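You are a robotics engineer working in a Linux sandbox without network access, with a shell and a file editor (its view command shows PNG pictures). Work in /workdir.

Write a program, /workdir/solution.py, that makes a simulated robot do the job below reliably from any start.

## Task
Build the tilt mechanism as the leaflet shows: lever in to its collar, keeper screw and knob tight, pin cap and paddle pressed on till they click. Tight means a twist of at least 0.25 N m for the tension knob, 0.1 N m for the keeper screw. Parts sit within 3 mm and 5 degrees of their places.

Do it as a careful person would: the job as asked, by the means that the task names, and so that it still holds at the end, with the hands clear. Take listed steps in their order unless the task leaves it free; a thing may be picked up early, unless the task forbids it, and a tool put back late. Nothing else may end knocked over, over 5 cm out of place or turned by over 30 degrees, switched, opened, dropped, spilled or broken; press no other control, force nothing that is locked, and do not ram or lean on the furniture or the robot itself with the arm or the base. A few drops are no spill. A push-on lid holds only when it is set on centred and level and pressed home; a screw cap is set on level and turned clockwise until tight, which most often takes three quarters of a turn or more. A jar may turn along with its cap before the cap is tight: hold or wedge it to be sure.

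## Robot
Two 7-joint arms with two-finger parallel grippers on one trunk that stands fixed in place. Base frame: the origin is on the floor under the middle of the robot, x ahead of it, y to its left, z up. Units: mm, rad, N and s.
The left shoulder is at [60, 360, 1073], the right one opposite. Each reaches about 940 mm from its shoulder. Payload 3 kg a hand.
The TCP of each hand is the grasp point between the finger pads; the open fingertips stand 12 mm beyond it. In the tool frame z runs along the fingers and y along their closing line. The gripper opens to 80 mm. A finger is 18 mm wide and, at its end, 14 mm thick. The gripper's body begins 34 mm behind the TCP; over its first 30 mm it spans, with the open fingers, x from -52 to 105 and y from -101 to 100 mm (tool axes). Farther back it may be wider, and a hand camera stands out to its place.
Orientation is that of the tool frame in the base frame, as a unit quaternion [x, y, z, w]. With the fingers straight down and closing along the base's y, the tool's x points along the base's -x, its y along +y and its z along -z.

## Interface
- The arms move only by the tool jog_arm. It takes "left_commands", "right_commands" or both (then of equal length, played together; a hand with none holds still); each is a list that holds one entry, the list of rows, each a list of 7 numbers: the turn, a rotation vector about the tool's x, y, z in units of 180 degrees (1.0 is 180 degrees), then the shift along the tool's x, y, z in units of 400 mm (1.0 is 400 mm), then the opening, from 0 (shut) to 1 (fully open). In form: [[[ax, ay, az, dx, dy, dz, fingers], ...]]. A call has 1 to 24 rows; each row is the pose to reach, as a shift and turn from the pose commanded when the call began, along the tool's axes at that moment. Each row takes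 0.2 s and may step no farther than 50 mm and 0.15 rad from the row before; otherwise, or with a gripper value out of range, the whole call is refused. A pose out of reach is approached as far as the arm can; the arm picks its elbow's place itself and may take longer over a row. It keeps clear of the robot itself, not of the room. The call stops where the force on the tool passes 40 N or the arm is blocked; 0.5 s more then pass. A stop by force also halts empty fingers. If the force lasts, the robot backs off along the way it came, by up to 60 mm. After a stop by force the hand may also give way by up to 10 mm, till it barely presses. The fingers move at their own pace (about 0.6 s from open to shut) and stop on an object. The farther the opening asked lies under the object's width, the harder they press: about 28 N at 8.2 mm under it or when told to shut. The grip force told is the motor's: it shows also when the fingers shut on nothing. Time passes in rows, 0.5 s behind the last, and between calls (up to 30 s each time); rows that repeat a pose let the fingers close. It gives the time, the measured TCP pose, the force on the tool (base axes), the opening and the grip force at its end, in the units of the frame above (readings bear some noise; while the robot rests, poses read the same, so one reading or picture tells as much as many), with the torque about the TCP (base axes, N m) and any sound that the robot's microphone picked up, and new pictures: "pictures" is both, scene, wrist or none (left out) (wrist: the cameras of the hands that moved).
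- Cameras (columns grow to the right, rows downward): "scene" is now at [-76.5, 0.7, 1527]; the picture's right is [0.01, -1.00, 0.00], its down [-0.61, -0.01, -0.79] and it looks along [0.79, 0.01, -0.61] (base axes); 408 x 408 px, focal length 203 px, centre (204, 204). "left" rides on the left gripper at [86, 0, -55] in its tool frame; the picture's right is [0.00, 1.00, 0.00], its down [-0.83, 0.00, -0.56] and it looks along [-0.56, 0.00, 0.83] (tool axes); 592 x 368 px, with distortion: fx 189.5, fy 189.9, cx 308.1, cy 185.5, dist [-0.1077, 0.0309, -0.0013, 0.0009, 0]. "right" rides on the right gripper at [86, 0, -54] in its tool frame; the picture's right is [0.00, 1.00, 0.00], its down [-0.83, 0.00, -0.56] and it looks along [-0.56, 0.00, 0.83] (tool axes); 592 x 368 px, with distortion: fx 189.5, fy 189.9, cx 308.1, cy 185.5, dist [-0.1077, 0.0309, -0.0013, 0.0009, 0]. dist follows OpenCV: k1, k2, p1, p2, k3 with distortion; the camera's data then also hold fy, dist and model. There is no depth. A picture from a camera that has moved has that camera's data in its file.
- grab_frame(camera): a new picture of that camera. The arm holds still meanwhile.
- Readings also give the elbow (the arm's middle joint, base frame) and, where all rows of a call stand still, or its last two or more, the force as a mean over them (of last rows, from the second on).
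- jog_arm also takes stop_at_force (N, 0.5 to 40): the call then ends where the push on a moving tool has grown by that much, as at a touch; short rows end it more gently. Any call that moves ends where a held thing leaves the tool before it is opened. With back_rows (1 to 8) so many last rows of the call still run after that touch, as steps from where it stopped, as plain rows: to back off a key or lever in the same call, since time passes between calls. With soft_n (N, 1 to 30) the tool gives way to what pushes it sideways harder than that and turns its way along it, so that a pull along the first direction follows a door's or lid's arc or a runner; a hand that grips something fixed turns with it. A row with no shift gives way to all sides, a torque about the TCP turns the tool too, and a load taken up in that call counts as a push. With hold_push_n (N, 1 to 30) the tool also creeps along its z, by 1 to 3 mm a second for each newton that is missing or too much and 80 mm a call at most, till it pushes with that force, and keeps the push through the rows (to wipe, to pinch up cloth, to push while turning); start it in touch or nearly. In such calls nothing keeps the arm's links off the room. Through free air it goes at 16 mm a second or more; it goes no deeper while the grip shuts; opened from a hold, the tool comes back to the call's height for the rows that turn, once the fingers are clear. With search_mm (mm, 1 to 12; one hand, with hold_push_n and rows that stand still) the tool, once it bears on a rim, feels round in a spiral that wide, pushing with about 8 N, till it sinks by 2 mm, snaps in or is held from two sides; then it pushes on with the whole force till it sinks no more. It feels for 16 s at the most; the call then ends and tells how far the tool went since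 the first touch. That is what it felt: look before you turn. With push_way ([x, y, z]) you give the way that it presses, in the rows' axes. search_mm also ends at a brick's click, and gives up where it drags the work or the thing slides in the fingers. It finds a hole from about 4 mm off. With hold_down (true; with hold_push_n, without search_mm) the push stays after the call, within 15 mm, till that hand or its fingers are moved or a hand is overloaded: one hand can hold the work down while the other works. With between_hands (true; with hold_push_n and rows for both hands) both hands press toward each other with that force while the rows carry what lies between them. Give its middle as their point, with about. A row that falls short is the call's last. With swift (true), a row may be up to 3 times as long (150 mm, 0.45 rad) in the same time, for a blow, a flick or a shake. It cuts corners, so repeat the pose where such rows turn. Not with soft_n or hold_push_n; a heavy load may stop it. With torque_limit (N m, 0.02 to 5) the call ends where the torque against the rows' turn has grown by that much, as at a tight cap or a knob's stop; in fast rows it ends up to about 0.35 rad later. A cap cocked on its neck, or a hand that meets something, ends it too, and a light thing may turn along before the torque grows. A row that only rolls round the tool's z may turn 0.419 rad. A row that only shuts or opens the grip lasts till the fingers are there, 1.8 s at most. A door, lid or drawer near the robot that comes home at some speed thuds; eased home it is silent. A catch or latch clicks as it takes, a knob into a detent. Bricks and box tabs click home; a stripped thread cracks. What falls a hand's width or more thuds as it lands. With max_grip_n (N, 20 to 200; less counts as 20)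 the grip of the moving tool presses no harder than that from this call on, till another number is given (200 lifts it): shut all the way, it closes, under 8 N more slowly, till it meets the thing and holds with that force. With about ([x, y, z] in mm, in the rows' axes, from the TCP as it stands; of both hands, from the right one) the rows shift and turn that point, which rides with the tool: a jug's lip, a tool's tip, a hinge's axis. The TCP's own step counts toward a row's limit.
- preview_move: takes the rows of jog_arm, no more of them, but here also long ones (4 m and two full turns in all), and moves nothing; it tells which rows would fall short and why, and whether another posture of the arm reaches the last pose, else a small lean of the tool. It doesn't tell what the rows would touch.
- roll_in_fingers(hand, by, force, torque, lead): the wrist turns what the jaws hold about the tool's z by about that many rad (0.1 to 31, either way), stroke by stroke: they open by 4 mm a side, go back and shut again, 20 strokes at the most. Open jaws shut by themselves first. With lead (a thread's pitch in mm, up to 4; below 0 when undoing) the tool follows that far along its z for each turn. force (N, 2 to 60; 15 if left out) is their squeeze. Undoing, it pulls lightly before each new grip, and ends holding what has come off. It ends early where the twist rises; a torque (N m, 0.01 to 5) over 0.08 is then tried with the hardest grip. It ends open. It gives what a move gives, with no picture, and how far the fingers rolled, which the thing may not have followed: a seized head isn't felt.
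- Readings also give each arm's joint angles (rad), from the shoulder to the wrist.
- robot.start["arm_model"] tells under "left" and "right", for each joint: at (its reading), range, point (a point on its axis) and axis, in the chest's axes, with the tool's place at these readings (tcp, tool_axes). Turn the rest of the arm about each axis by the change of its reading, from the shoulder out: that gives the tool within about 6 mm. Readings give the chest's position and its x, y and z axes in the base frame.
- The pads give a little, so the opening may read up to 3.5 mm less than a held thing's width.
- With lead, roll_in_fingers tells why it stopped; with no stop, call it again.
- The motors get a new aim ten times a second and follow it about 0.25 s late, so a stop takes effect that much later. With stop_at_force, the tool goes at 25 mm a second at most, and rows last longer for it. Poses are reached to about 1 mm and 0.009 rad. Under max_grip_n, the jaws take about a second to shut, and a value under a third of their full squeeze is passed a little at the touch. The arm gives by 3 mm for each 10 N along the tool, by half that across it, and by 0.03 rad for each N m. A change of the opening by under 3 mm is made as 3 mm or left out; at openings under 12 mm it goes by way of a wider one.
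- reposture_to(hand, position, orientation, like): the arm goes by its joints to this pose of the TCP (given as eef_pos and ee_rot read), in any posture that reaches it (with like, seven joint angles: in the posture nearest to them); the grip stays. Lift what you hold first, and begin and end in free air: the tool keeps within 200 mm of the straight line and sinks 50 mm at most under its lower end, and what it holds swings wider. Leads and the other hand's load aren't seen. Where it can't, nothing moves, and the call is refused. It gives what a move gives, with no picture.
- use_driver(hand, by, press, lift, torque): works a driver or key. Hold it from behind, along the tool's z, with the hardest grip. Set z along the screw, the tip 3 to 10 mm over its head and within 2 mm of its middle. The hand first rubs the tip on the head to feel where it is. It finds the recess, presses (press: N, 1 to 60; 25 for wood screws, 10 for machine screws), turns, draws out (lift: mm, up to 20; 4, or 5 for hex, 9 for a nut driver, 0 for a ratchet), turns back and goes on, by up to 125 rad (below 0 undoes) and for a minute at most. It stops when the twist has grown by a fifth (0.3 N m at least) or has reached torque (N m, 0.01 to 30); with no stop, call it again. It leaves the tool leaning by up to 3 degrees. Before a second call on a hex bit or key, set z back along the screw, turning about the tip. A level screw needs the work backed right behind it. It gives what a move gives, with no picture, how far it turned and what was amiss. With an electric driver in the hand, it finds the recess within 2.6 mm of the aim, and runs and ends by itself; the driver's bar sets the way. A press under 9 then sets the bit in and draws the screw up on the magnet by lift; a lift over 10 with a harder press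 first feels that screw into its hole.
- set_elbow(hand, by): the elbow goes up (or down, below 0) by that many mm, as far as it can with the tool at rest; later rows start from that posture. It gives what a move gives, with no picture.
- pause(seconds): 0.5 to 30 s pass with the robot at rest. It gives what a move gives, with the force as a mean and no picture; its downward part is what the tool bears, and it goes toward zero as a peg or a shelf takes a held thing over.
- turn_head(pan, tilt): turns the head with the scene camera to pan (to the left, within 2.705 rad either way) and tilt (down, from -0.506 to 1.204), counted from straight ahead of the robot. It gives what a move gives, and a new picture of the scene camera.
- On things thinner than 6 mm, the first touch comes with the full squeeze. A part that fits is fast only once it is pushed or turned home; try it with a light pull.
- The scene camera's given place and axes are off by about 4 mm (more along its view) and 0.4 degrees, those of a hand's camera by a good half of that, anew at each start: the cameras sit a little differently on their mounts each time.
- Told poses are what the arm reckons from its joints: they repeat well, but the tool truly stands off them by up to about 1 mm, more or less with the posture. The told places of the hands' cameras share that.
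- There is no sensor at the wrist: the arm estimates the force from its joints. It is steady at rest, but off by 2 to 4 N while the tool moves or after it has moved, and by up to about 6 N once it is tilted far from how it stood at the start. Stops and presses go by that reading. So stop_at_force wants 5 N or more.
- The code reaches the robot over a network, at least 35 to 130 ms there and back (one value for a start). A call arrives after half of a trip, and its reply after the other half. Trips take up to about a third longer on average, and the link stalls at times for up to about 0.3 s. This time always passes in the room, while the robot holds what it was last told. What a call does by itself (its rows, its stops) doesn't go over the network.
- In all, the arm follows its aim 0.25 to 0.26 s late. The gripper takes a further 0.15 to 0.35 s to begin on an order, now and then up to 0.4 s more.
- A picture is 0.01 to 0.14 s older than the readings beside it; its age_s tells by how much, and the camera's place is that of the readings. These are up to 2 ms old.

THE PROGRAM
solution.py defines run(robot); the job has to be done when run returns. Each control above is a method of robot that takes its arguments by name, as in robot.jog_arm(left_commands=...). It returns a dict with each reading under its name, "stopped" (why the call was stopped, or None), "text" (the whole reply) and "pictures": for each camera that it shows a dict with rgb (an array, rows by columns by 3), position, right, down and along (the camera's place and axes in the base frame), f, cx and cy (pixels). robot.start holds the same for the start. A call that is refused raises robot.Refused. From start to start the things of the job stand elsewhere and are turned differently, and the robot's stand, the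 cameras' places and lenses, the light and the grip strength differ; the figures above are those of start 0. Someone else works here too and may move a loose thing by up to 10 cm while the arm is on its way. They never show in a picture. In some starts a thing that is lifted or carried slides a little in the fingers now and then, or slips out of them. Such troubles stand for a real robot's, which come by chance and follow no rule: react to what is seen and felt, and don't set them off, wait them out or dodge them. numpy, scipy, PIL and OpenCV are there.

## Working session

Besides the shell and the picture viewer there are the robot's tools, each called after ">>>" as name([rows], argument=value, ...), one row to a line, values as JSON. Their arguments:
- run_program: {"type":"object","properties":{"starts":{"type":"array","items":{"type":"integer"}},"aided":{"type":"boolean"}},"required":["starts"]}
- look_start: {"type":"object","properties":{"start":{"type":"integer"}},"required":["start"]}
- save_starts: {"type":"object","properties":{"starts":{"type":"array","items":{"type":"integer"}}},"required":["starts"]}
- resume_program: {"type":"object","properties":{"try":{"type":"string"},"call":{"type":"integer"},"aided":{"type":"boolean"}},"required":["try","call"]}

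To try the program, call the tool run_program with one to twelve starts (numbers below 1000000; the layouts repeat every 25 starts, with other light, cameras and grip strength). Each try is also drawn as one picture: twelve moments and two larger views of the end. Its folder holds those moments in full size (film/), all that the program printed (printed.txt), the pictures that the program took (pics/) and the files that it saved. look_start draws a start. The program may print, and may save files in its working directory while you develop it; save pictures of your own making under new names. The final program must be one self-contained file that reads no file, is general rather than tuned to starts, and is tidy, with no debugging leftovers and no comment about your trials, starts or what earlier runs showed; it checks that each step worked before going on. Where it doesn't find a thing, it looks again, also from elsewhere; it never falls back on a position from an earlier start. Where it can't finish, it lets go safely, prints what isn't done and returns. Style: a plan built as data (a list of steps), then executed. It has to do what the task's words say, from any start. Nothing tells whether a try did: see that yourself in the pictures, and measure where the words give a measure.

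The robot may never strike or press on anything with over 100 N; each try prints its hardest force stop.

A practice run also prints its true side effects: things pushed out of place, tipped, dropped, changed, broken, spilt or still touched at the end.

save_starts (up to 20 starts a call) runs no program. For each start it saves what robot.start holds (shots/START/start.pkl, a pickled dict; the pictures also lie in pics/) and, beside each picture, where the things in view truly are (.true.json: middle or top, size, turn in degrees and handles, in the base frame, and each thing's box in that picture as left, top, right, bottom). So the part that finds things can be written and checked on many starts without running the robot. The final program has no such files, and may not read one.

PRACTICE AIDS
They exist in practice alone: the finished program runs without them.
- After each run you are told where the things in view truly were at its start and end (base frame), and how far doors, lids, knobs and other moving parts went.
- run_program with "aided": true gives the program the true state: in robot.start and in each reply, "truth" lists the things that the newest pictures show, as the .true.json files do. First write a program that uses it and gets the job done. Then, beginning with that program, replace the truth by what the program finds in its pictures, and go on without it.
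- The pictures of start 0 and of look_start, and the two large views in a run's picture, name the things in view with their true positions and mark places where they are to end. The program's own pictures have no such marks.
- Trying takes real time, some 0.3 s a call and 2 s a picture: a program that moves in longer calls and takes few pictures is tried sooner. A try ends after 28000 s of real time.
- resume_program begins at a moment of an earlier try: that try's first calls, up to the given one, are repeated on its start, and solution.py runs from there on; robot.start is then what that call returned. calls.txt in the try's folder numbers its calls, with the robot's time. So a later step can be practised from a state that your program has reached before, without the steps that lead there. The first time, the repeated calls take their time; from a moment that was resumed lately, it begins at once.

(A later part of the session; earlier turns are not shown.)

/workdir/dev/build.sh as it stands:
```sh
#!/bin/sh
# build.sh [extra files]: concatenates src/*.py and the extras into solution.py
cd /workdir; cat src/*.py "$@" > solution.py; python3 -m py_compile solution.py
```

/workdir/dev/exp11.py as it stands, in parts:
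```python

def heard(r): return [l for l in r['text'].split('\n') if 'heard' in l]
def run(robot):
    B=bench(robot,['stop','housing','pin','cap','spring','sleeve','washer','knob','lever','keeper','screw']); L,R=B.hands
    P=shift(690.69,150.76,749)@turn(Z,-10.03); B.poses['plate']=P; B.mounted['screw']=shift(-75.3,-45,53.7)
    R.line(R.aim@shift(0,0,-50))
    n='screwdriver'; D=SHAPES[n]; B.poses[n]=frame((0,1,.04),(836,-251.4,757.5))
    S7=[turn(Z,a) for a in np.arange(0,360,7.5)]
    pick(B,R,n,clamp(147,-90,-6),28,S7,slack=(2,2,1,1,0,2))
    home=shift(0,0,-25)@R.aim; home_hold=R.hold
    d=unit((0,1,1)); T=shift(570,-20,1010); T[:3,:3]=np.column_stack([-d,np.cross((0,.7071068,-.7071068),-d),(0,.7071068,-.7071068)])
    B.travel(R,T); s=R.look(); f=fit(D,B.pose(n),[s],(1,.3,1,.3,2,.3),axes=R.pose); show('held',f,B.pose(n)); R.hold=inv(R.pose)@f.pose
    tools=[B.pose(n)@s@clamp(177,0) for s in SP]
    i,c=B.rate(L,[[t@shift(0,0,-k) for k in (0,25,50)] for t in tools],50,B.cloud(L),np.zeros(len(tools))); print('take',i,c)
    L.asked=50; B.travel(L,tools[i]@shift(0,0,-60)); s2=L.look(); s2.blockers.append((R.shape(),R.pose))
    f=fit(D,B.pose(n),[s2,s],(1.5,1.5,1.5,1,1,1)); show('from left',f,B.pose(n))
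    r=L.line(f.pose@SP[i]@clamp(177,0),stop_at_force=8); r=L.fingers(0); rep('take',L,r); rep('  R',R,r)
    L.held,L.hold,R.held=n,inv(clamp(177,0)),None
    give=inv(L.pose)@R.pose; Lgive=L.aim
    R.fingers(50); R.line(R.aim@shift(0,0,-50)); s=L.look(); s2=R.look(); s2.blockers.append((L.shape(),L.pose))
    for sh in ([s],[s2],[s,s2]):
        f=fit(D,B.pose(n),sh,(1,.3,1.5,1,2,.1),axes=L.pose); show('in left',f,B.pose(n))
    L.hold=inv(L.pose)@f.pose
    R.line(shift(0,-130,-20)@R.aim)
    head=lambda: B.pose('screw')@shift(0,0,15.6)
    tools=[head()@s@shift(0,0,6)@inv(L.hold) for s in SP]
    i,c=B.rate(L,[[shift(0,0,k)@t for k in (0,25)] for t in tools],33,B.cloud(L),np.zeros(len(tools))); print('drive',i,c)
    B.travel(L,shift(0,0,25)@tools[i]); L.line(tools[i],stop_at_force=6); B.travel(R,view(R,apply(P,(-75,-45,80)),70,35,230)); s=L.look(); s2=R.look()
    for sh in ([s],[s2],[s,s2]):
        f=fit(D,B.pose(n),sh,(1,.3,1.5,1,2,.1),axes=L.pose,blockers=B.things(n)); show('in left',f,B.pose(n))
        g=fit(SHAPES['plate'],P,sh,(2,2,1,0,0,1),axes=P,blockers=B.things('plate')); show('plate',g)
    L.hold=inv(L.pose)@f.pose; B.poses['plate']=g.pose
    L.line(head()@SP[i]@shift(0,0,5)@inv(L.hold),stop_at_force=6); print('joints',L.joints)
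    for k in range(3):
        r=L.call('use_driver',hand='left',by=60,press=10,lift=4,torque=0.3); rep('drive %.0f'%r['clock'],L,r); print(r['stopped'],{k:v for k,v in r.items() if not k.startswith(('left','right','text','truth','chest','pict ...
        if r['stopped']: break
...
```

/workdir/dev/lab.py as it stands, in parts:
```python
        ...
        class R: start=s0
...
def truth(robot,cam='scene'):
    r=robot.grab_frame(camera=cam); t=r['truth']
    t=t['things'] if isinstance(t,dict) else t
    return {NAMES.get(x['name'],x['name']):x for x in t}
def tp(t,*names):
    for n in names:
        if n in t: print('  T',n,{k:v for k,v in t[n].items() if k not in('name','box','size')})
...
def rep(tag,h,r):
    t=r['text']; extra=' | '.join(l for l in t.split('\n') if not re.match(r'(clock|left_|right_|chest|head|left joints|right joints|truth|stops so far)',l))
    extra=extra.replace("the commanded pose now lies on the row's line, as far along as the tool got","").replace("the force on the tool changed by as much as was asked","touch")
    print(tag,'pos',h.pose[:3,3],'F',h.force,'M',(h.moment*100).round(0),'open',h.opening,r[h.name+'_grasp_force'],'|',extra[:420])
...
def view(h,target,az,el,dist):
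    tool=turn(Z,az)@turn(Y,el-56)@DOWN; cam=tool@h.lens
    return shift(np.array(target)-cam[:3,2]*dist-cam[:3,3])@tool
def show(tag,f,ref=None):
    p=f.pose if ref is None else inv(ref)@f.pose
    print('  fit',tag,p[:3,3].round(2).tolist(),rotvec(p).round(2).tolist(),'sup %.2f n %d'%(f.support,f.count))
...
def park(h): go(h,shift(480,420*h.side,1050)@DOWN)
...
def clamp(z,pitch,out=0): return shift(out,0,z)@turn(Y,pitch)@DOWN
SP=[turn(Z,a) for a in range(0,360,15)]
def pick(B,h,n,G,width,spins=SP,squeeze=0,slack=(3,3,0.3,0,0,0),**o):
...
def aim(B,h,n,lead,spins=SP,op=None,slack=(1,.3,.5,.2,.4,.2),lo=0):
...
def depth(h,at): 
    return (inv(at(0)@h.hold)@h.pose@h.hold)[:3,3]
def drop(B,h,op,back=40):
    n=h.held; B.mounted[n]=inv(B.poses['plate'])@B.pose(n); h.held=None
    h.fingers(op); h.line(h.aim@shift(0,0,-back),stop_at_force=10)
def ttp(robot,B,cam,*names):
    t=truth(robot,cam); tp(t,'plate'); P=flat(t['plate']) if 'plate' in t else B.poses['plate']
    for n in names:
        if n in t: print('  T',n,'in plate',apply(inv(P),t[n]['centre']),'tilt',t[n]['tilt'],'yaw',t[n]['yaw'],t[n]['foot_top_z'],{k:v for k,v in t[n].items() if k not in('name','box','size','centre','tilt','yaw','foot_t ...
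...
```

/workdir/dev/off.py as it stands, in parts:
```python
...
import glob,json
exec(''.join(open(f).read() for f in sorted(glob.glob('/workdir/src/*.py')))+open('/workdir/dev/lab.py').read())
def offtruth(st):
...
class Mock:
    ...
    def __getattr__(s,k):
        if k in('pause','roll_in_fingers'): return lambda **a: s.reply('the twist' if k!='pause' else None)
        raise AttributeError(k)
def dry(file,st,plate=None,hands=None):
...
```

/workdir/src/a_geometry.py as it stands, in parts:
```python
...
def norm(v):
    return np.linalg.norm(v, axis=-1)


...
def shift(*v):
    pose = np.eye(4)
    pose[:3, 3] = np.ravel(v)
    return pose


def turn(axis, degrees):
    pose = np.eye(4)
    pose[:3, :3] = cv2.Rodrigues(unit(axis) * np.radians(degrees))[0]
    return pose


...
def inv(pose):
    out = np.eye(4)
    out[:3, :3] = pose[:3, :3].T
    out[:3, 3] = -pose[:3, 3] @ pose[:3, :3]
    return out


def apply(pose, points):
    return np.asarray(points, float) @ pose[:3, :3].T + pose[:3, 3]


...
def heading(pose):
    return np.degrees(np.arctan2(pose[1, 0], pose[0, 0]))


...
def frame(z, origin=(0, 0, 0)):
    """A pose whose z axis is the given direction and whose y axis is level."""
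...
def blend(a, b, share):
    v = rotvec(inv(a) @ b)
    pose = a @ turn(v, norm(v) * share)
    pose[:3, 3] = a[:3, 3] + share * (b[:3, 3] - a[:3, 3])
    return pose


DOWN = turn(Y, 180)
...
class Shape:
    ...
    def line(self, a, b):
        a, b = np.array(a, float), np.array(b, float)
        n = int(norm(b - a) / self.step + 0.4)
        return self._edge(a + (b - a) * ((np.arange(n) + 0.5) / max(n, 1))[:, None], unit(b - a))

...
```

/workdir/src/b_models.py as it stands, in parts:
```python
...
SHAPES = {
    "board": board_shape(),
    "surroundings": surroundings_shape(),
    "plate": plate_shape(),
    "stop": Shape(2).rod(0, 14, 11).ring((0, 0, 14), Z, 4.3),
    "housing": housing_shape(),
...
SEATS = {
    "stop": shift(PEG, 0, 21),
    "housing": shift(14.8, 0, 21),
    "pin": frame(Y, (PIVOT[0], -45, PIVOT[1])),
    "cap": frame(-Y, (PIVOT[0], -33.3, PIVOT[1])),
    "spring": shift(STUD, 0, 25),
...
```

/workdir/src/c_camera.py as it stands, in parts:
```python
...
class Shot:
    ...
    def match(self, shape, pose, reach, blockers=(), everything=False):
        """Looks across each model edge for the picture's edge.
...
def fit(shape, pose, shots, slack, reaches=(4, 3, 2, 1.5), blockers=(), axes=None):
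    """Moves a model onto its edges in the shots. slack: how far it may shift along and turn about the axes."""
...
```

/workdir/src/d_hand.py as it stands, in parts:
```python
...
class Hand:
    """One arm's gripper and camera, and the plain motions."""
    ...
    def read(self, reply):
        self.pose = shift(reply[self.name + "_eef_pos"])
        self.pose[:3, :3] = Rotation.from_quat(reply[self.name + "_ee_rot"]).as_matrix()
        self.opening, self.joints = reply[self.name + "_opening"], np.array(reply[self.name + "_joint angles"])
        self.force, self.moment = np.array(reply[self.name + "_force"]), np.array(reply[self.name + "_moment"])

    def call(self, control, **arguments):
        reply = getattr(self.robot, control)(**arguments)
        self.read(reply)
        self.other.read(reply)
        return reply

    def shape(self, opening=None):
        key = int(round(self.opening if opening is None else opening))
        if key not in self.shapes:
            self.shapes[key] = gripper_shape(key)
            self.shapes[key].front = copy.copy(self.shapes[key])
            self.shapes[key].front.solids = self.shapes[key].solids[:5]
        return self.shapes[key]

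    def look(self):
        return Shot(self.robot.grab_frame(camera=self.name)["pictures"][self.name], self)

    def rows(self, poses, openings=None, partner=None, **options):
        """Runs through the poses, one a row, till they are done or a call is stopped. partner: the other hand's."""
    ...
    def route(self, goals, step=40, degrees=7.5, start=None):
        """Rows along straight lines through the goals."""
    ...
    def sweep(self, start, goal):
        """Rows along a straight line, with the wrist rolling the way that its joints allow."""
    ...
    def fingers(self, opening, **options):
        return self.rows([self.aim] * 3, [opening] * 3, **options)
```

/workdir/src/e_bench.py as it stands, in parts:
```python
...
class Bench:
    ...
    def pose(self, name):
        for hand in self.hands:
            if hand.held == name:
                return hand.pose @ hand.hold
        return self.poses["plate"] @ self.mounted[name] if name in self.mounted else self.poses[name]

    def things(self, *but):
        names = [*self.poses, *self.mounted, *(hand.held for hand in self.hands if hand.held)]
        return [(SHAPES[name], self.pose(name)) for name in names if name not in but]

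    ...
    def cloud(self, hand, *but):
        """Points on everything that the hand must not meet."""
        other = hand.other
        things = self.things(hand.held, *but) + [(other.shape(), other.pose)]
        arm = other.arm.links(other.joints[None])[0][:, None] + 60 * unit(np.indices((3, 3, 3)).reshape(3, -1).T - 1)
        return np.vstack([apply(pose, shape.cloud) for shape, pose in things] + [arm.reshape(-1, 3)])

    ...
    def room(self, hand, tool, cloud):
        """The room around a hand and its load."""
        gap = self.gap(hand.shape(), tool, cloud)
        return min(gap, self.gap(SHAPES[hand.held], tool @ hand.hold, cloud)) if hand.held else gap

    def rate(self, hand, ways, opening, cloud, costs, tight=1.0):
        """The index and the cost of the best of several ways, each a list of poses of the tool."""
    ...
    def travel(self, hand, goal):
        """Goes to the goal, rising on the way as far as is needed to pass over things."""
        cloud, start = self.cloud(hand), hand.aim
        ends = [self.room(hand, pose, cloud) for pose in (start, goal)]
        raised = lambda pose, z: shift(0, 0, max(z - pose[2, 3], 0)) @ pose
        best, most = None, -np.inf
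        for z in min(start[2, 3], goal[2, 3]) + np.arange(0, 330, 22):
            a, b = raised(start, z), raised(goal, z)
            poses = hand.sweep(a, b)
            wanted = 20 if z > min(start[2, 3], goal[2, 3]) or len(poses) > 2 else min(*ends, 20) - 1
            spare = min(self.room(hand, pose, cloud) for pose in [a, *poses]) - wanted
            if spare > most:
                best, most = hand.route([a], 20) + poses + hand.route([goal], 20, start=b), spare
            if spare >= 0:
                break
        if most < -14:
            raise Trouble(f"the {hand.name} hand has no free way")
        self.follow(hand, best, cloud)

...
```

View /workdir/tmp/o.png

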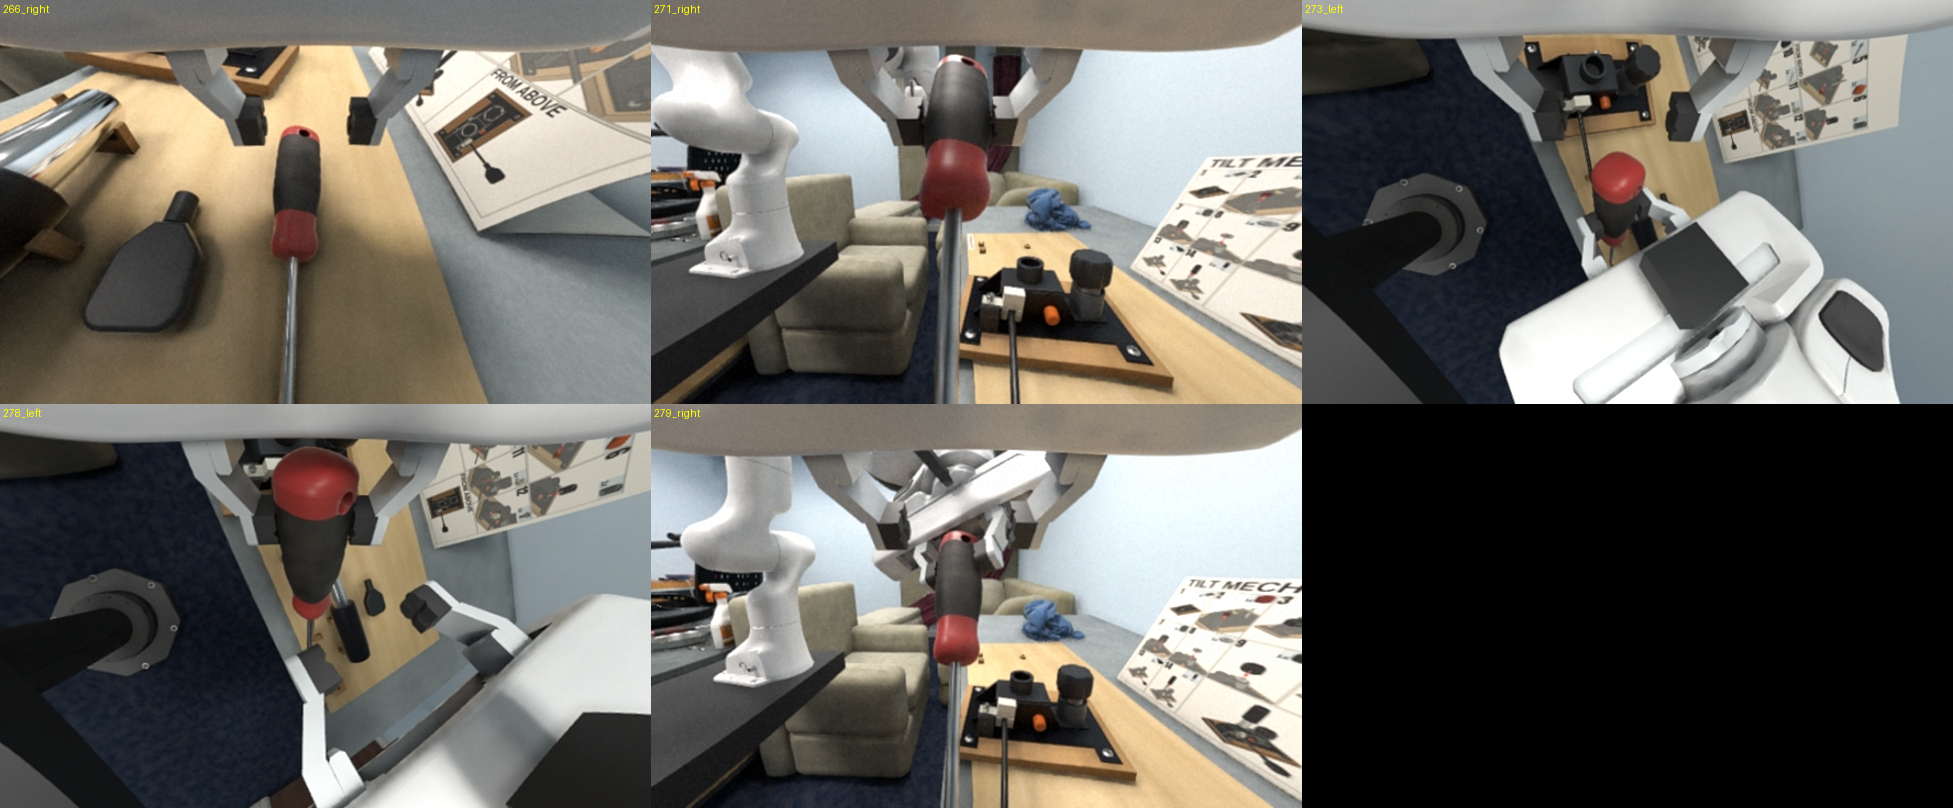

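View /workdir/runs/023_start19/film.png

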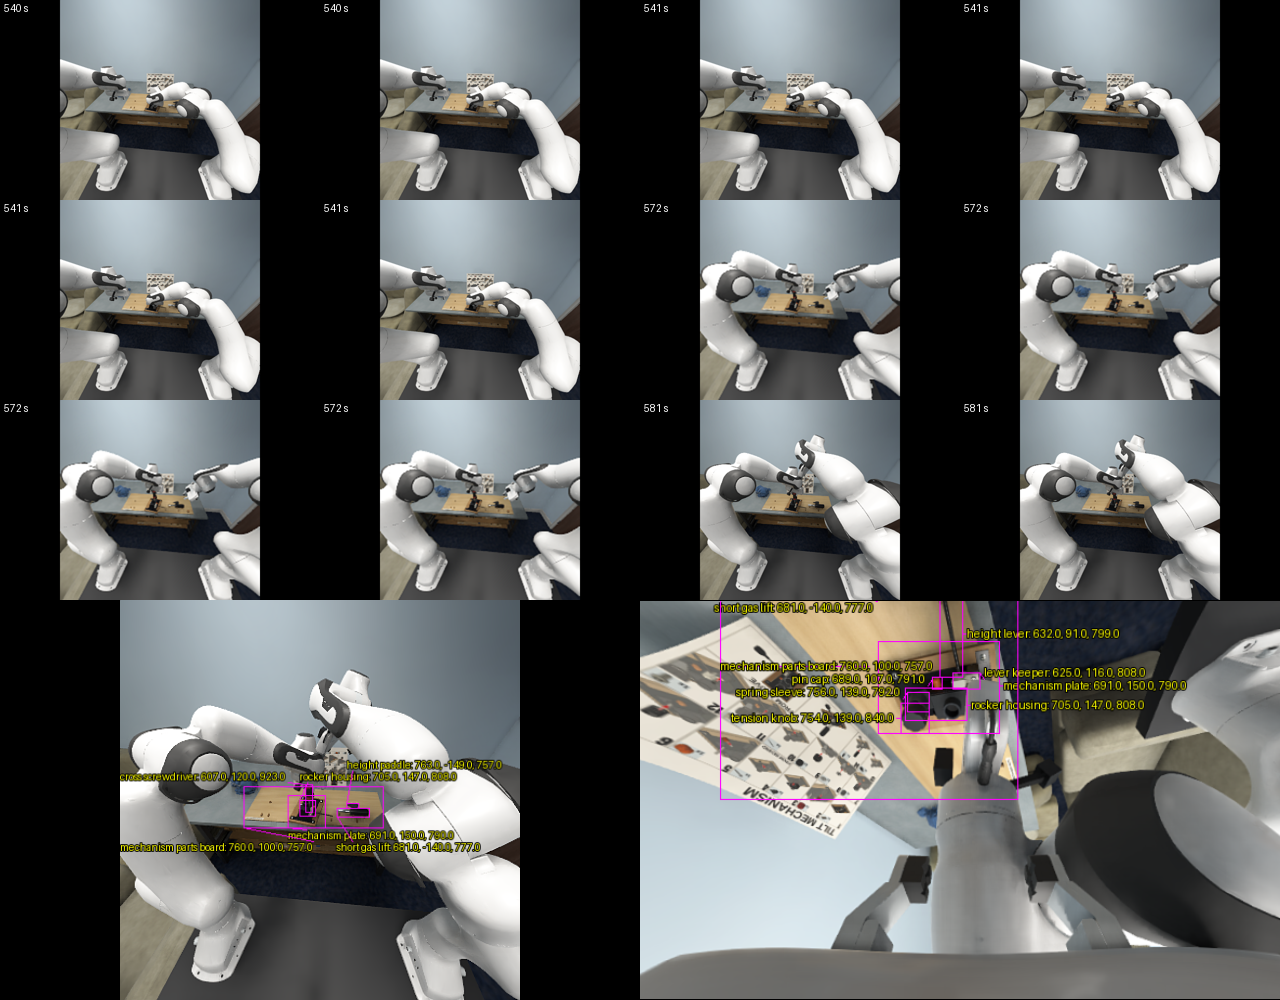

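```bash
cd /workdir; python3 - <<'E'
p='src/e_bench.py'; s=open(p).read()
a=s.index('        ends = [self.room(hand, pose, cloud) for pose in (start, goal)]'); b=s.index('        if most < -14')
s=s[:a]+'''        ends = [(pose[:3, 3], self.room(hand, pose, cloud) - 1.5) for pose in (start, goal)]
        wanted = lambda pose: min(20, *(room + 0.1 * norm(pose[:3, 3] - end) for end, room in ends))
        raised = lambda pose, z: shift(0, 0, max(z - pose[2, 3], 0)) @ pose
        best, most = None, -np.inf
        for z in min(start[2, 3], goal[2, 3]) + np.arange(0, 330, 22):
            a, b = raised(start, z), raised(goal, z)
            poses = hand.route([a], 20) + hand.sweep(a, b) + hand.route([goal], 20, start=b)
            spare = min(self.room(hand, pose, cloud) - wanted(pose) for pose in poses)
            if spare > most + 1:
                best, most = poses, spare
            if spare >= -1:
                break
'''+s[b:]
s=s.replace("if most < -14:","if most < -10:")
open(p,'w').write(s)
p='dev/lab.py'; s=open(p).read()
s+='''
_call=Hand.call
def logged(self,control,**a):
    r=_call(self,control,**a)
    if 'runs' in os.getcwd():
        with open('log.txt','a') as f: f.write('%.1f %s %s %s | %s\\n'%(r['clock'],self.name,control,{k:v for k,v in a.items() if 'commands' not in k},' | '.join(l for l in r['text'].split('\\n') if not re.match(r'(clock|left_|right_|chest|head|truth)',l))))
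    return r
Hand.call=logged
def heard(r): return [l for l in r['text'].split('\\n') if 'heard' in l]
def poke(B,h,F):
    G=[s@turn(Y,p)@DOWN@shift(9.2*np.sign(p),0,-12.4) for p in (-55,-40,40,55) for s in SP]
    i,c=B.rate(h,[[F@shift(0,0,d)@g for d in (4,10,20)] for g in G],0,B.cloud(h),np.zeros(len(G)),0); print('poke',i,c)
    h.asked=0; B.travel(h,F@shift(0,0,20)@G[i]); r=h.line(F@shift(0,0,-4)@G[i],step=5,stop_at_force=5); rep('touch %s'%apply(inv(F)@h.pose@inv(G[i]),(0,0,0)),h,r)
def press(L,R,d,levels=(8,13,18,23,28,32,36)):
    for target in levels:
        goals=[shift(k*d*np.clip((t+k*h.force@d)/2.4,0,6))@h.aim for h,k,t in ((R,1,target),(L,-1,target-2))]
        r=R.rows([blend(R.aim,goals[0],.5),goals[0]],partner=[blend(L.aim,goals[1],.5),goals[1]])
        print('press',target,R.force@d,L.force@d,R.pose[:3,3],L.pose[:3,3],r['stopped'],heard(r))
        if heard(r) or r['stopped']: break
    R.rows([R.pose],partner=[L.pose]); return heard(r)
'''
open(p,'w').write(s)
p='dev/exp11.py'; s=open(p).read()
s=s.replace("def heard(r): return [l for l in r['text'].split('\\n') if 'heard' in l]\n","")
s=s.replace("tools=[B.pose(n)@s@clamp(177,0) for s in SP]","S2=[np.eye(4),turn(Z,180)]; tools=[B.pose(n)@s@clamp(177,0) for s in S2]").replace("f.pose@SP[i]@clamp(177,0)","f.pose@S2[i]@clamp(177,0)").replace("n,inv(clamp(177,0)),None","n,inv(S2[i]@clamp(177,0)),None")
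s=s.replace("70,35,230","80,35,250")
s+='''    R.line(shift(0,-130,60)@R.aim); B.travel(L,Lgive); s=L.look(); f=fit(D,B.pose(n),[s],(1,.3,1.5,1,2,.1),axes=L.pose); show('in left',f,B.pose(n))
    t=L.pose@give; B.travel(R,t@shift(0,0,-50)); s2=R.look(); s2.blockers.append((L.shape(),L.pose)); f=fit(D,B.pose(n),[s2],(1,.3,1.5,1,2,.1),axes=L.pose); show('from right',f,B.pose(n))
    R.line(t,stop_at_force=8); r=R.fingers(0); rep('back',R,r); R.held,R.hold,L.held=n,home_hold,None
    L.fingers(50); L.line(L.aim@shift(0,0,-60)); B.park(L)
    B.travel(R,shift(0,0,25)@home); r=R.line(shift(0,0,-3)@home,step=5,stop_at_force=5); rep('put %s'%(R.pose-home)[:3,3],R,r)
    B.poses[n]=B.pose(n); R.held=None; R.fingers(44); R.line(shift(0,0,40)@R.aim); tp(truth(robot,'right'),n)
    B.mounted['screw']=SEATS['screw']; P=B.poses['plate']; S=[]
    for az,el,d in ((20,50,170),(80,45,200)):
        B.travel(R,view(R,apply(P,(-46,-120,50)),az,el,d)); S.append(R.look())
    for sh in (S[:1],S[1:],S):
        g=fit(SHAPES['plate'],P,sh,(2,2,1,0,0,1),axes=P,blockers=B.things('plate')); show('plate',g)
        f=fit(SHAPES['lever'],g.pose@SEATS['lever'],sh,(.3,.5,.3,1.5,0,1.5),(6,4,3,2,1.5),axes=g.pose@shift(-46,-20,52),blockers=B.things('lever')); show('lever',f,g.pose); print('end',apply(inv(g.pose)@f.pose,(0,0,220)))
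    B.poses['plate']=P=g.pose; B.mounted['lever']=inv(P)@f.pose; SEATS['paddle']=B.mounted['lever']@shift(0,0,200)
    pick(B,R,'paddle',clamp(56,90,4),43,[turn(Z,a) for a in (0,180)],slack=(2,2,.3,0,0,3))
    at=aim(B,R,'paddle',30,[turn(Z,a) for a in (0,180)],slack=(1,.3,1,.2,2,.5))
    r=R.line(at(-10),step=5,stop_at_force=6); rep('paddle %s'%depth(R,at),R,r); R.look(); ttp(robot,B,'right','paddle','lever')
    poke(B,L,P@frame(Y,(-46,33,36)))
    ok=press(L,R,P[:3,1]); print(depth(R,at)); drop(B,R,56); R.look(); ttp(robot,B,'right','paddle','lever')
    L.line(shift(25*P[:3,1])@L.aim); B.park(L)
    n='gas lift'; S7=[turn(Z,a) for a in np.arange(0,360,7.5)]
    pick(B,R,n,clamp(128,90,0),49,S7,slack=(2,2,.3,0,0,1))
    at=aim(B,R,n,36,SP); rep('weight',R,R.call('pause',seconds=1)); ttp(robot,B,'right',n)
    r=R.line(at(-10),step=5,stop_at_force=12); rep('lift %s'%depth(R,at),R,r); drop(B,R,66,60); R.look(); ttp(robot,B,'right',n); B.park(R); ttp(robot,B,'scene',n,'paddle','lever')
'''
open(p,'w').write(s)
E
sed -i "s/if k in('pause','roll/if k in('use_driver','pause','roll/" dev/off.py
python3 -c "
exec(open('dev/off.py').read()); dry('dev/exp11.py',19,(691,150,-10),{'right':shift(608,119,825)@turn(Z,5)@DOWN})" && dev/build.sh dev/lab.py dev/exp11.py
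```

```text
missing []
pick screwdriver 47 1.2534688278132644
take 0 0.9115794025415048
drive 23 -0.2973121905536102
joints [ 0.3  0.2  0.2  2.  -0.   1.   0. ]
the twist {'stopped': 'the twist', 'clock': np.float64(37.86312837277997)}
end [ -46.2 -179.    52. ]
end [ -46.2 -179.    52. ]
end [ -46.2 -179.    52. ]
pick paddle None infTraceback (most recent call last):
  File "<string>", line 2, in <module>
    exec(open('dev/off.py').read()); dry('dev/exp11.py',19,(691,150,-10),{'right':shift(608,119,825)@turn(Z,5)@DOWN})
                                     ~~~^^^^^^^^^^^^^^^^^^^^^^^^^^^^^^^^^^^^^^^^^^^^^^^^^^^^^^^^^^^^^^^^^^^^^^^^^^^^^
  File "<string>", line 67, in dry
  File "<string>", line 50, in run
  File "<string>", line 860, in pick
TypeError: list indices must be integers or slices, not NoneType
```

```bash
cd /workdir; python3 - <<'E'
p='dev/exp11.py'; s=open(p).read()
s=s.replace("pick(B,R,'paddle',clamp(56,90,4),43,[turn(Z,a) for a in (0,180)],slack=(2,2,.3,0,0,3))","Q=B.poses['paddle']; pick(B,R,'paddle',clamp(12,90,8.5),11,[turn(Z,a+b) for a in (0,180) for b in (-7,-5,-3,0,3,5,7)],slack=(2,2,.3,0,0,3)); R.hold=R.hold@turn(Z,-heading(inv(Q)@R.pose@R.hold))")
s=s.replace("drop(B,R,56)","drop(B,R,26)")
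open(p,'w').write(s)
E
python3 -c "
exec(open('dev/off.py').read()); dry('dev/exp11.py',19,(691,150,-10),{'right':shift(608,119,825)@turn(Z,5)@DOWN})" && dev/build.sh dev/lab.py dev/exp11.py
```

```text
missing []
pick screwdriver 47 1.2534688278132644
take 0 0.9115794025415048
drive 23 -0.2973121905536102
joints [ 0.3  0.2  0.2  2.  -0.   1.   0. ]
the twist {'stopped': 'the twist', 'clock': np.float64(37.86312837277997)}
end [ -46.2 -179.    52. ]
end [ -46.2 -179.    52. ]
end [ -46.2 -179.    52. ]
pick paddle 8 1.3976587628658177
place paddle 0 0.9434015243967644
poke 0 1.4704648839358971
press 8 0.0 0.0 [618.5   3.4 809.5] [652.6 199.3 789.9] None []
press 13 0.0 0.0 [619.4   8.8 809.5] [651.8 194.8 789.9] None []
press 18 0.0 0.0 [620.5  14.7 809.5] [650.7 188.9 789.9] None []
press 23 0.0 0.0 [621.5  20.6 809.5] [649.7 183.  789.9] None []
press 28 0.0 0.0 [622.5  26.5 809.5] [648.6 177.1 789.9] None []
press 32 0.0 0.0 [623.6  32.4 809.5] [647.6 171.1 789.9] None []
press 36 0.0 0.0 [624.6  38.3 809.5] [646.5 165.2 789.9] None []
[  0.    0.  -48.8]
pick gas lift 24 0.7476977323664602
place gas lift 11 0.11781611015818483
dry ok 163.29441072608472 98
```

>>> resume_program(try="021_start19", call=215, aided=true)

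```text
start 19: the program crashed; ended at 580 s after 22 calls; force stops 0; side effects: tilt driver is still touched; picture: runs/024_start19/film.png
truly, at the start (base frame, mm): mechanism plate middle [790.0, 140.0, 790.0], turned -90.0 degrees; rubber stop middle [664.0, 470.0, 756.0], turned -90.0 degrees; rocker housing middle [695.0, 300.0, 787.0], turned -90.0 degrees; pivot pin middle [626.0, 421.0, 763.0], turned -180.0 degrees; tension spring middle [841.0, 361.0, 769.0], turned -8.0 degrees; spring sleeve middle [701.0, 560.0, 765.0], turned 137.0 degrees; spring washer middle [755.0, 425.0, 758.0], turned -90.0 degrees; height lever middle [621.0, -90.0, 763.0], turned -180.0 degrees; lever keeper middle [779.0, -214.0, 769.0], turned 77.0 degrees; short gas lift middle [682.0, -140.0, 777.0], turned 0.0 degrees; pin cap middle [795.0, -282.0, 757.0], turned 83.0 degrees; tension knob middle [784.0, 514.0, 770.0], turned -113.0 degrees; height paddle middle [763.0, -149.0, 757.0], turned 94.0 degrees; cross screwdriver middle [835.0, -150.0, 764.0], turned -90.0 degrees
truly, at the end (base frame, mm): mechanism plate middle [691.0, 150.0, 790.0], turned -100.0 degrees; rocker housing middle [705.0, 147.0, 808.0], turned -100.0 degrees; tension spring middle [755.0, 138.0, 794.0], turned -169.0 degrees; spring sleeve middle [756.0, 139.0, 792.0], turned 5.0 degrees; spring washer middle [754.0, 139.0, 816.0], turned -130.0 degrees; height lever middle [632.0, 91.0, 799.0], turned -7.0 degrees; lever keeper middle [625.0, 116.0, 808.0], turned -100.0 degrees; short gas lift middle [681.0, -140.0, 777.0], turned 0.0 degrees; pin cap middle [689.0, 107.0, 791.0], turned -10.0 degrees; tension knob middle [754.0, 139.0, 840.0], turned -18.0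 degrees; keeper screw middle [609.0, 119.0, 810.0], turned 118.0 degrees; height paddle middle [763.0, -149.0, 757.0], turned 87.0 degrees; cross screwdriver middle [606.0, 125.0, 921.0], turned 171.0 degrees; mechanism parts board middle [760.0, 100.0, 757.0], turned -90.0 degrees
missing []
pick screwdriver 47 1.2534688278132644
  fit screwdriver [0.49, 1.57, -0.08] [-67.75, 67.11, 70.9] sup 0.39 n 98
grip pos [ 834.9 -102.7  769.7] F [-0.3  0.9 -0.6] M [ -9. -10.  10.] open 33.1 42.6 | 
  fit held [-2.34, 0.07, -0.35] [0.06, 0.93, -0.01] sup 0.25 n 104
take 0 0.9173048785082399
  fit from left [-0.5, 0.28, 0.25] [0.45, 0.18, 0.03] sup 0.34 n 149
take pos [ 571.3    4.8 1025.9] F [-3.6  0.3 -3.4] M [-20. -35. -16.] open 33.5 43.0 | 
  R pos [ 570.8  -20.6 1009.8] F [0.8 0.3 0.2] M [ 3. -8.  7.] open 33.1 42.8 | 
  fit in left [3.94, 2.18, 1.22] [0.71, -1.18, 0.0] sup 0.45 n 86
  fit in left [3.6, -0.23, 0.76] [-0.09, -1.17, -0.0] sup 0.40 n 107
  fit in left [4.69, 1.68, 1.05] [0.54, -1.48, 0.0] sup 0.45 n 191
drive 23 -0.29432753475662693
Traceback (most recent call last):
  File "solution.py", line 935, in run
    B.travel(L,shift(0,0,25)@tools[i]); L.line(tools[i],stop_at_force=6); B.travel(R,view(R,apply(P,(-75,-45,80)),80,35,250)); s=L.look(); s2=R.look()
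                                                                          ~~~~~~~~^^^^^^^^^^^^^^^^^^^^^^^^^^^^^^^^^^^^^^^^^^^
  File "solution.py", line 776, in travel
    self.follow(hand, best, cloud)
    ~~~~~~~~~~~^^^^^^^^^^^^^^^^^^^
  File "solution.py", line 756, in follow
    raise Trouble(f"the {hand.name} hand did not get through: {reply['stopped'] or 'out of reach'}")
<run_path>.Trouble: the right hand did not get through: stopped in row 3 (right hand): the force on the tool changed by as much as was asked (hand on the other arm); the commanded pose now lies on the row's line, as far along as the tool got
```

```bash
cd /workdir; cut -c1-520 $(ls -d runs/* | tail -1)/printed.txt | grep -v "T plate" | head -60
```

```text
missing []
pick screwdriver 47 1.2534688278132644
  fit screwdriver [0.49, 1.57, -0.08] [-67.75, 67.11, 70.9] sup 0.39 n 98
grip pos [ 834.9 -102.7  769.7] F [-0.3  0.9 -0.6] M [ -9. -10.  10.] open 33.1 42.6 | 
  fit held [-2.34, 0.07, -0.35] [0.06, 0.93, -0.01] sup 0.25 n 104
take 0 0.9173048785082399
  fit from left [-0.5, 0.28, 0.25] [0.45, 0.18, 0.03] sup 0.34 n 149
take pos [ 571.3    4.8 1025.9] F [-3.6  0.3 -3.4] M [-20. -35. -16.] open 33.5 43.0 | 
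  R pos [ 570.8  -20.6 1009.8] F [0.8 0.3 0.2] M [ 3. -8.  7.] open 33.1 42.8 | 
  fit in left [3.94, 2.18, 1.22] [0.71, -1.18, 0.0] sup 0.45 n 86
  fit in left [3.6, -0.23, 0.76] [-0.09, -1.17, -0.0] sup 0.40 n 107
  fit in left [4.69, 1.68, 1.05] [0.54, -1.48, 0.0] sup 0.45 n 191
drive 23 -0.29432753475662693
Traceback (most recent call last):
  File "solution.py", line 935, in run
    B.travel(L,shift(0,0,25)@tools[i]); L.line(tools[i],stop_at_force=6); B.travel(R,view(R,apply(P,(-75,-45,80)),80,35,250)); s=L.look(); s2=R.look()
                                                                          ~~~~~~~~^^^^^^^^^^^^^^^^^^^^^^^^^^^^^^^^^^^^^^^^^^^
  File "solution.py", line 776, in travel
    self.follow(hand, best, cloud)
    ~~~~~~~~~~~^^^^^^^^^^^^^^^^^^^
  File "solution.py", line 756, in follow
    raise Trouble(f"the {hand.name} hand did not get through: {reply['stopped'] or 'out of reach'}")
<run_path>.Trouble: the right hand did not get through: stopped in row 3 (right hand): the force on the tool changed by as much as was asked (hand on the other arm); the commanded pose now lies on the row's line, as far along as the tool got
```

```bash
cd /workdir
python3 - <<'E'
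p='dev/exp11.py'; s=open(p).read()
s=s.replace("B.travel(R,view(R,apply(P,(-75,-45,80)),80,35,250)); s=L.look(); s2=R.look()\n    for sh in ([s],[s2],[s,s2]):","s=L.look()\n    for sh in ([s],):")
s=s.replace("R.line(R.aim@shift(0,0,-50)); s=L.look()","R.line(R.aim@shift(0,0,-50)); R.line(R.aim@shift(40,0,-60)); s=L.look()")
s=s.replace("R.line(shift(0,-130,-20)@R.aim)","R.line(shift(0,-100,0)@R.aim)").replace("R.line(shift(0,-130,60)@R.aim); B.travel(L,Lgive)","B.travel(L,Lgive)")
open(p,'w').write(s)
E
python3 -c "
exec(open('dev/off.py').read()); dry('dev/exp11.py',19,(691,150,-10),{'right':shift(608,119,825)@turn(Z,5)@DOWN})" | tail -1 && dev/build.sh dev/lab.py dev/exp11.py
```

```text
dry ok 158.02933200561841 95
```

>>> resume_program(try="021_start19", call=215, aided=true)

```text
start 19: the program crashed; ended at 845 s after 103 calls; force stops 0; side effects: none; picture: runs/025_start19/film.png
truly, at the start (base frame, mm): mechanism plate middle [790.0, 140.0, 790.0], turned -90.0 degrees; rubber stop middle [664.0, 470.0, 756.0], turned -90.0 degrees; rocker housing middle [695.0, 300.0, 787.0], turned -90.0 degrees; pivot pin middle [626.0, 421.0, 763.0], turned -180.0 degrees; tension spring middle [841.0, 361.0, 769.0], turned -8.0 degrees; spring sleeve middle [701.0, 560.0, 765.0], turned 137.0 degrees; spring washer middle [755.0, 425.0, 758.0], turned -90.0 degrees; height lever middle [621.0, -90.0, 763.0], turned -180.0 degrees; lever keeper middle [779.0, -214.0, 769.0], turned 77.0 degrees; short gas lift middle [682.0, -140.0, 777.0], turned 0.0 degrees; pin cap middle [795.0, -282.0, 757.0], turned 83.0 degrees; tension knob middle [784.0, 514.0, 770.0], turned -113.0 degrees; height paddle middle [763.0, -149.0, 757.0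], turned 94.0 degrees; cross screwdriver middle [835.0, -150.0, 764.0], turned -90.0 degrees
truly, at the end (base frame, mm): mechanism plate middle [685.0, 143.0, 790.0], turned -96.0 degrees; rocker housing middle [699.0, 140.0, 808.0], turned -96.0 degrees; pivot pin middle [691.0, 143.0, 791.0], turned 174.0 degrees; spring sleeve middle [750.0, 136.0, 793.0], turned 9.0 degrees; height lever middle [632.0, 79.0, 799.0], turned -2.0 degrees; lever keeper middle [622.0, 105.0, 808.0], turned -96.0 degrees; short gas lift middle [671.0, 154.0, 947.0], turned -11.0 degrees; pin cap middle [686.0, 100.0, 791.0], turned -6.0 degrees; tension knob middle [749.0, 135.0, 840.0], turned -14.0 degrees; keeper screw middle [605.0, 106.0, 804.0], turned 136.0 degrees; height paddle middle [618.0, -47.0, 797.0], turned 83.0 degrees; mechanism parts board middle [760.0, 100.0, 757.0], turned -90.0 degrees; cross screwdriver middle [836.0, -150.0, 764.0], turned -90.0 degrees
55 17.687656188553568 [618.   -7.6 805.3] [655.2 204.2 790.4] None []
press 28 -27.80188569447338 23.51092988505924 [618.3  -7.5 805.1] [655.  204.2 791. ] None []
press 32 -32.94611753224275 28.7432340253607 [618.4  -7.3 804.6] [654.9 204.1 791.2] None []
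press 36 -33.61143589169143 31.765568859747045 [618.9  -6.8 803.4] [654.7 203.9 790.8] None []
[ 3.4  2.9 -2.4]
  T plate {'centre': [684.0, 142.0, 790.0], 'yaw': -96.0, 'tilt': 1, 'foot_top_z': [745.0, 835.0]}
  T paddle in plate [ -46.8 -196.    47. ] tilt 92 yaw 62.0 [783.0, 802.0] {}
  T lever in plate [-46.  -69.2  52. ] tilt 92 yaw 2.0 [782.0, 812.0] {}
pick gas lift 23 0.895126900299209
  fit gas lift [0.4, -0.16, 0.04] [69.33, 69.25, -69.33] sup 0.48 n 92
grip pos [ 680.7 -168.8  776.6] F [0.4 0.8 0.7] M [11.  0. 12.] open 49.5 42.7 | 
place gas lift 11 0.11701612228233238
  fit held gas lift [0.47, -0.02, -0.12] [-0.04, -0.28, 0.0] sup 0.36 n 61
  fit plate [690.0, 150.64, 748.96] [-0.0, -0.0, -9.86] sup 0.22 n 14
weight pos [671.5 153.1 985.2] F [ 0.3  3.4 -4.9] M [-2.  5.  0.] open 49.5 43.0 | 
  T plate {'centre': [685.0, 143.0, 790.0], 'yaw': -96.0, 'tilt': 0, 'foot_top_z': [749.0, 831.0]}
  T gas lift in plate [-15.1   9.5 208. ] tilt 0 yaw -11.0 [856.0, 1057.0] {}
lift [-0.4 -0.7 25.9] pos [671.4 153.5 975.7] F [ 0.6  0.9 -4. ] M [-12.   2.  21.] open 49.5 42.7 | stopped in row 5 (right hand): touch; 
  T plate {'centre': [685.0, 143.0, 790.0], 'yaw': -96.0, 'tilt': 0, 'foot_top_z': [749.0, 831.0]}
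  T gas lift in plate [-15.1   9.5 198. ] tilt 0 yaw -11.0 [847.0, 1047.0] {}
Traceback (most recent call last):
  File "solution.py", line 967, in run
    r=R.line(at(-10),step=5,stop_at_force=12); rep('lift %s'%depth(R,at),R,r); drop(B,R,66,60); R.look(); ttp(robot,B,'right',n); B.park(R); ttp(robot,B,'scene',n,'paddle','lever')
                                                                                                                                  ~~~~~~^^^
  File "solution.py", line 779, in park
    self.travel(hand, shift(470, 420 * hand.side, 1040) @ DOWN)
    ~~~~~~~~~~~^^^^^^^^^^^^^^^^^^^^^^^^^^^^^^^^^^^^^^^^^^^^^^^^
  File "solution.py", line 775, in travel
    raise Trouble(f"the {hand.name} hand has no free way")
<run_path>.Trouble: the right hand has no free way
```

```bash
cd /workdir; cut -c1-620 $(ls -d runs/* | tail -1)/printed.txt | grep -v "T plate" | head -50
```

```text
missing []
pick screwdriver 47 1.2534688278132644
  fit screwdriver [0.49, 1.57, -0.08] [-67.75, 67.11, 70.9] sup 0.39 n 98
grip pos [ 834.8 -102.7  769.4] F [-0.4 -0.7 -1.1] M [ 4. -9.  4.] open 33.1 42.6 | 
  fit held [0.38, -0.24, -0.17] [-0.04, -0.09, -0.01] sup 0.26 n 102
take 0 0.9141521613451741
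  fit from left [-0.54, 0.99, 0.17] [0.71, 0.33, 0.05] sup 0.32 n 149
take pos [ 571.2    4.6 1025.7] F [-1.9  0.3 -1.2] M [ -2. -32.  11.] open 33.5 43.0 | 
  R pos [ 570.7  -20.6 1009.7] F [ 0.8  0.1 -1.7] M [13. -2. 16.] open 33.1 42.8 | 
  fit in left [2.43, 2.34, 0.17] [0.75, -0.76, 0.0] sup 0.53 n 88
  fit in left [-7.21, -0.07, -1.25] [-0.0, 2.25, 0.0] sup 0.49 n 157
  fit in left [2.2, 2.27, 0.91] [0.75, -0.74, 0.0] sup 0.50 n 242
drive 23 -0.2938273083052277
  fit in left [-1.59, -0.3, 0.45] [-0.1, 0.55, -0.01] sup 0.53 n 85
  fit plate [690.25, 149.94, 747.72] [-0.0, 0.0, -10.19] sup 0.59 n 562
joints [ 0.2  0.2  0.2  2.  -0.1  1.   0. ]
drive 636 pos [606.9 120.6 996.2] F [-0.9  0.4 -1.6] M [  4. -28. -22.] open 33.5 42.9 | turned: 10.158
None {'stopped': None, 'clock': 636.1, 'head pan, tilt': [0.082, 0.714], 'turned': 10.158}
  T screw in plate [-74.4 -44.6  60. ] tilt 0 yaw -131.0 [801.0, 817.0] {}
  T keeper in plate [-58.1 -44.8  59. ] tilt 5 yaw -100.0 [786.0, 830.0] {}
  T screwdriver in plate [-72.9 -47.4 171. ] tilt 86 yaw -49.0 [817.0, 1022.0] {'handles': [[607.0, 120.0, 976.0]]}
drive 692 pos [608.8 119.4 993.9] F [ 0.   0.5 -1.6] M [-2. 13. -9.] open 33.5 43.4 | turned: 15.935
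None {'stopped': None, 'clock': 692.4, 'head pan, tilt': [0.082, 0.714], 'turned': 15.935}
  T screw in plate [-74.2 -45.6  57. ] tilt 0 yaw 71.0 [798.0, 814.0] {}
  T keeper in plate [-58.1 -44.8  59. ] tilt 5 yaw -100.0 [786.0, 830.0] {}
  T screwdriver in plate [-70.1 -45.9 168. ] tilt 87 yaw -35.0 [814.0, 1020.0] {'handles': [[609.0, 119.0, 974.0]]}
drive 730 pos [608.  119.3 986.6] F [-0.8 -1.   1. ] M [19. -9.  6.] open 33.1 42.8 | turned: 11.711 | stopped: the twist has grown
the twist has grown {'stopped': 'the twist has grown', 'clock': 730.1, 'head pan, tilt': [0.082, 0.714], 'turned': 11.711}
  T screw in plate [-75.2 -45.8  57. ] tilt 1 yaw 132.0 [795.0, 811.0] {}
  T keeper in plate [-59.1 -44.9  60. ] tilt 1 yaw -100.0 [786.0, 827.0] {}
  T screwdriver in plate [-72.9 -41.3 164. ] tilt 87 yaw 30.0 [807.0, 1013.0] {'handles': [[609.0, 119.0, 966.0]]}
  fit in left [-4.0, -0.29, -0.11] [-0.11, 1.22, -0.01] sup 0.44 n 86
  fit from right [-6.21, -0.8, 0.82] [-0.27, 1.95, -0.02] sup 0.32 n 99
back pos [ 571.9  -21.8 1009.8] F [-1.   0.5 -2.1] M [ 36. -10.  17.] open 33.1 43.4 | 
put [ 1.1  1.  -1.8] pos [ 835.4 -102.3  768.2] F [0.5 0.5 1.3] M [-5.  4. 10.] open 33.1 42.6 | 
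  T screwdriver {'centre': [836.0, -150.0, 764.0], 'yaw': -90.0, 'tilt': 0, 'foot_top_z': [749.0, 780.0], 'handles': [[836.0, -93.0, 764.0]]}
  fit plate [690.28, 149.99, 749.03] [0.0, 0.0, -9.93] sup 0.55 n 561
  fit lever [-45.69, 41.17, 52.99] [70.31, 69.75, -69.18] sup 0.77 n 94
end [ -47.5 -178.8   49.4]
  fit plate [690.92, 150.07, 748.37] [-0.0, 0.0, -9.95] sup 0.66 n 497
  fit lever [-45.79, 40.99, 52.23] [69.79, 69.21, -69.53] sup 0.74 n 94
end [ -47.6 -179.    51.4]
  fit plate [690.72, 150.16, 748.5] [-0.0, -0.0, -9.95] sup 0.58 n 1041
  fit lever [-45.82, 41.01, 53.03] [70.29, 69.8, -69.12] sup 0.75 n 188
end [ -47.4 -179.    49.3]
pick paddle 8 1.3970145552443995
  fit paddle [0.8, 0.4, 0.02] [69.19, 69.34, -69.19] sup 0.43 n 109
grip pos [ 765.  -121.3  764.8] F [ 0.2 -0.4 -1.2] M [43.  1. 24.] open 14.0 42.8 | 
place paddle 0 0.7065969032053734
  fit held paddle [-0.33, 0.24, -0.05] [-0.87, 0.59, 0.03] sup 0.37 n 91
```

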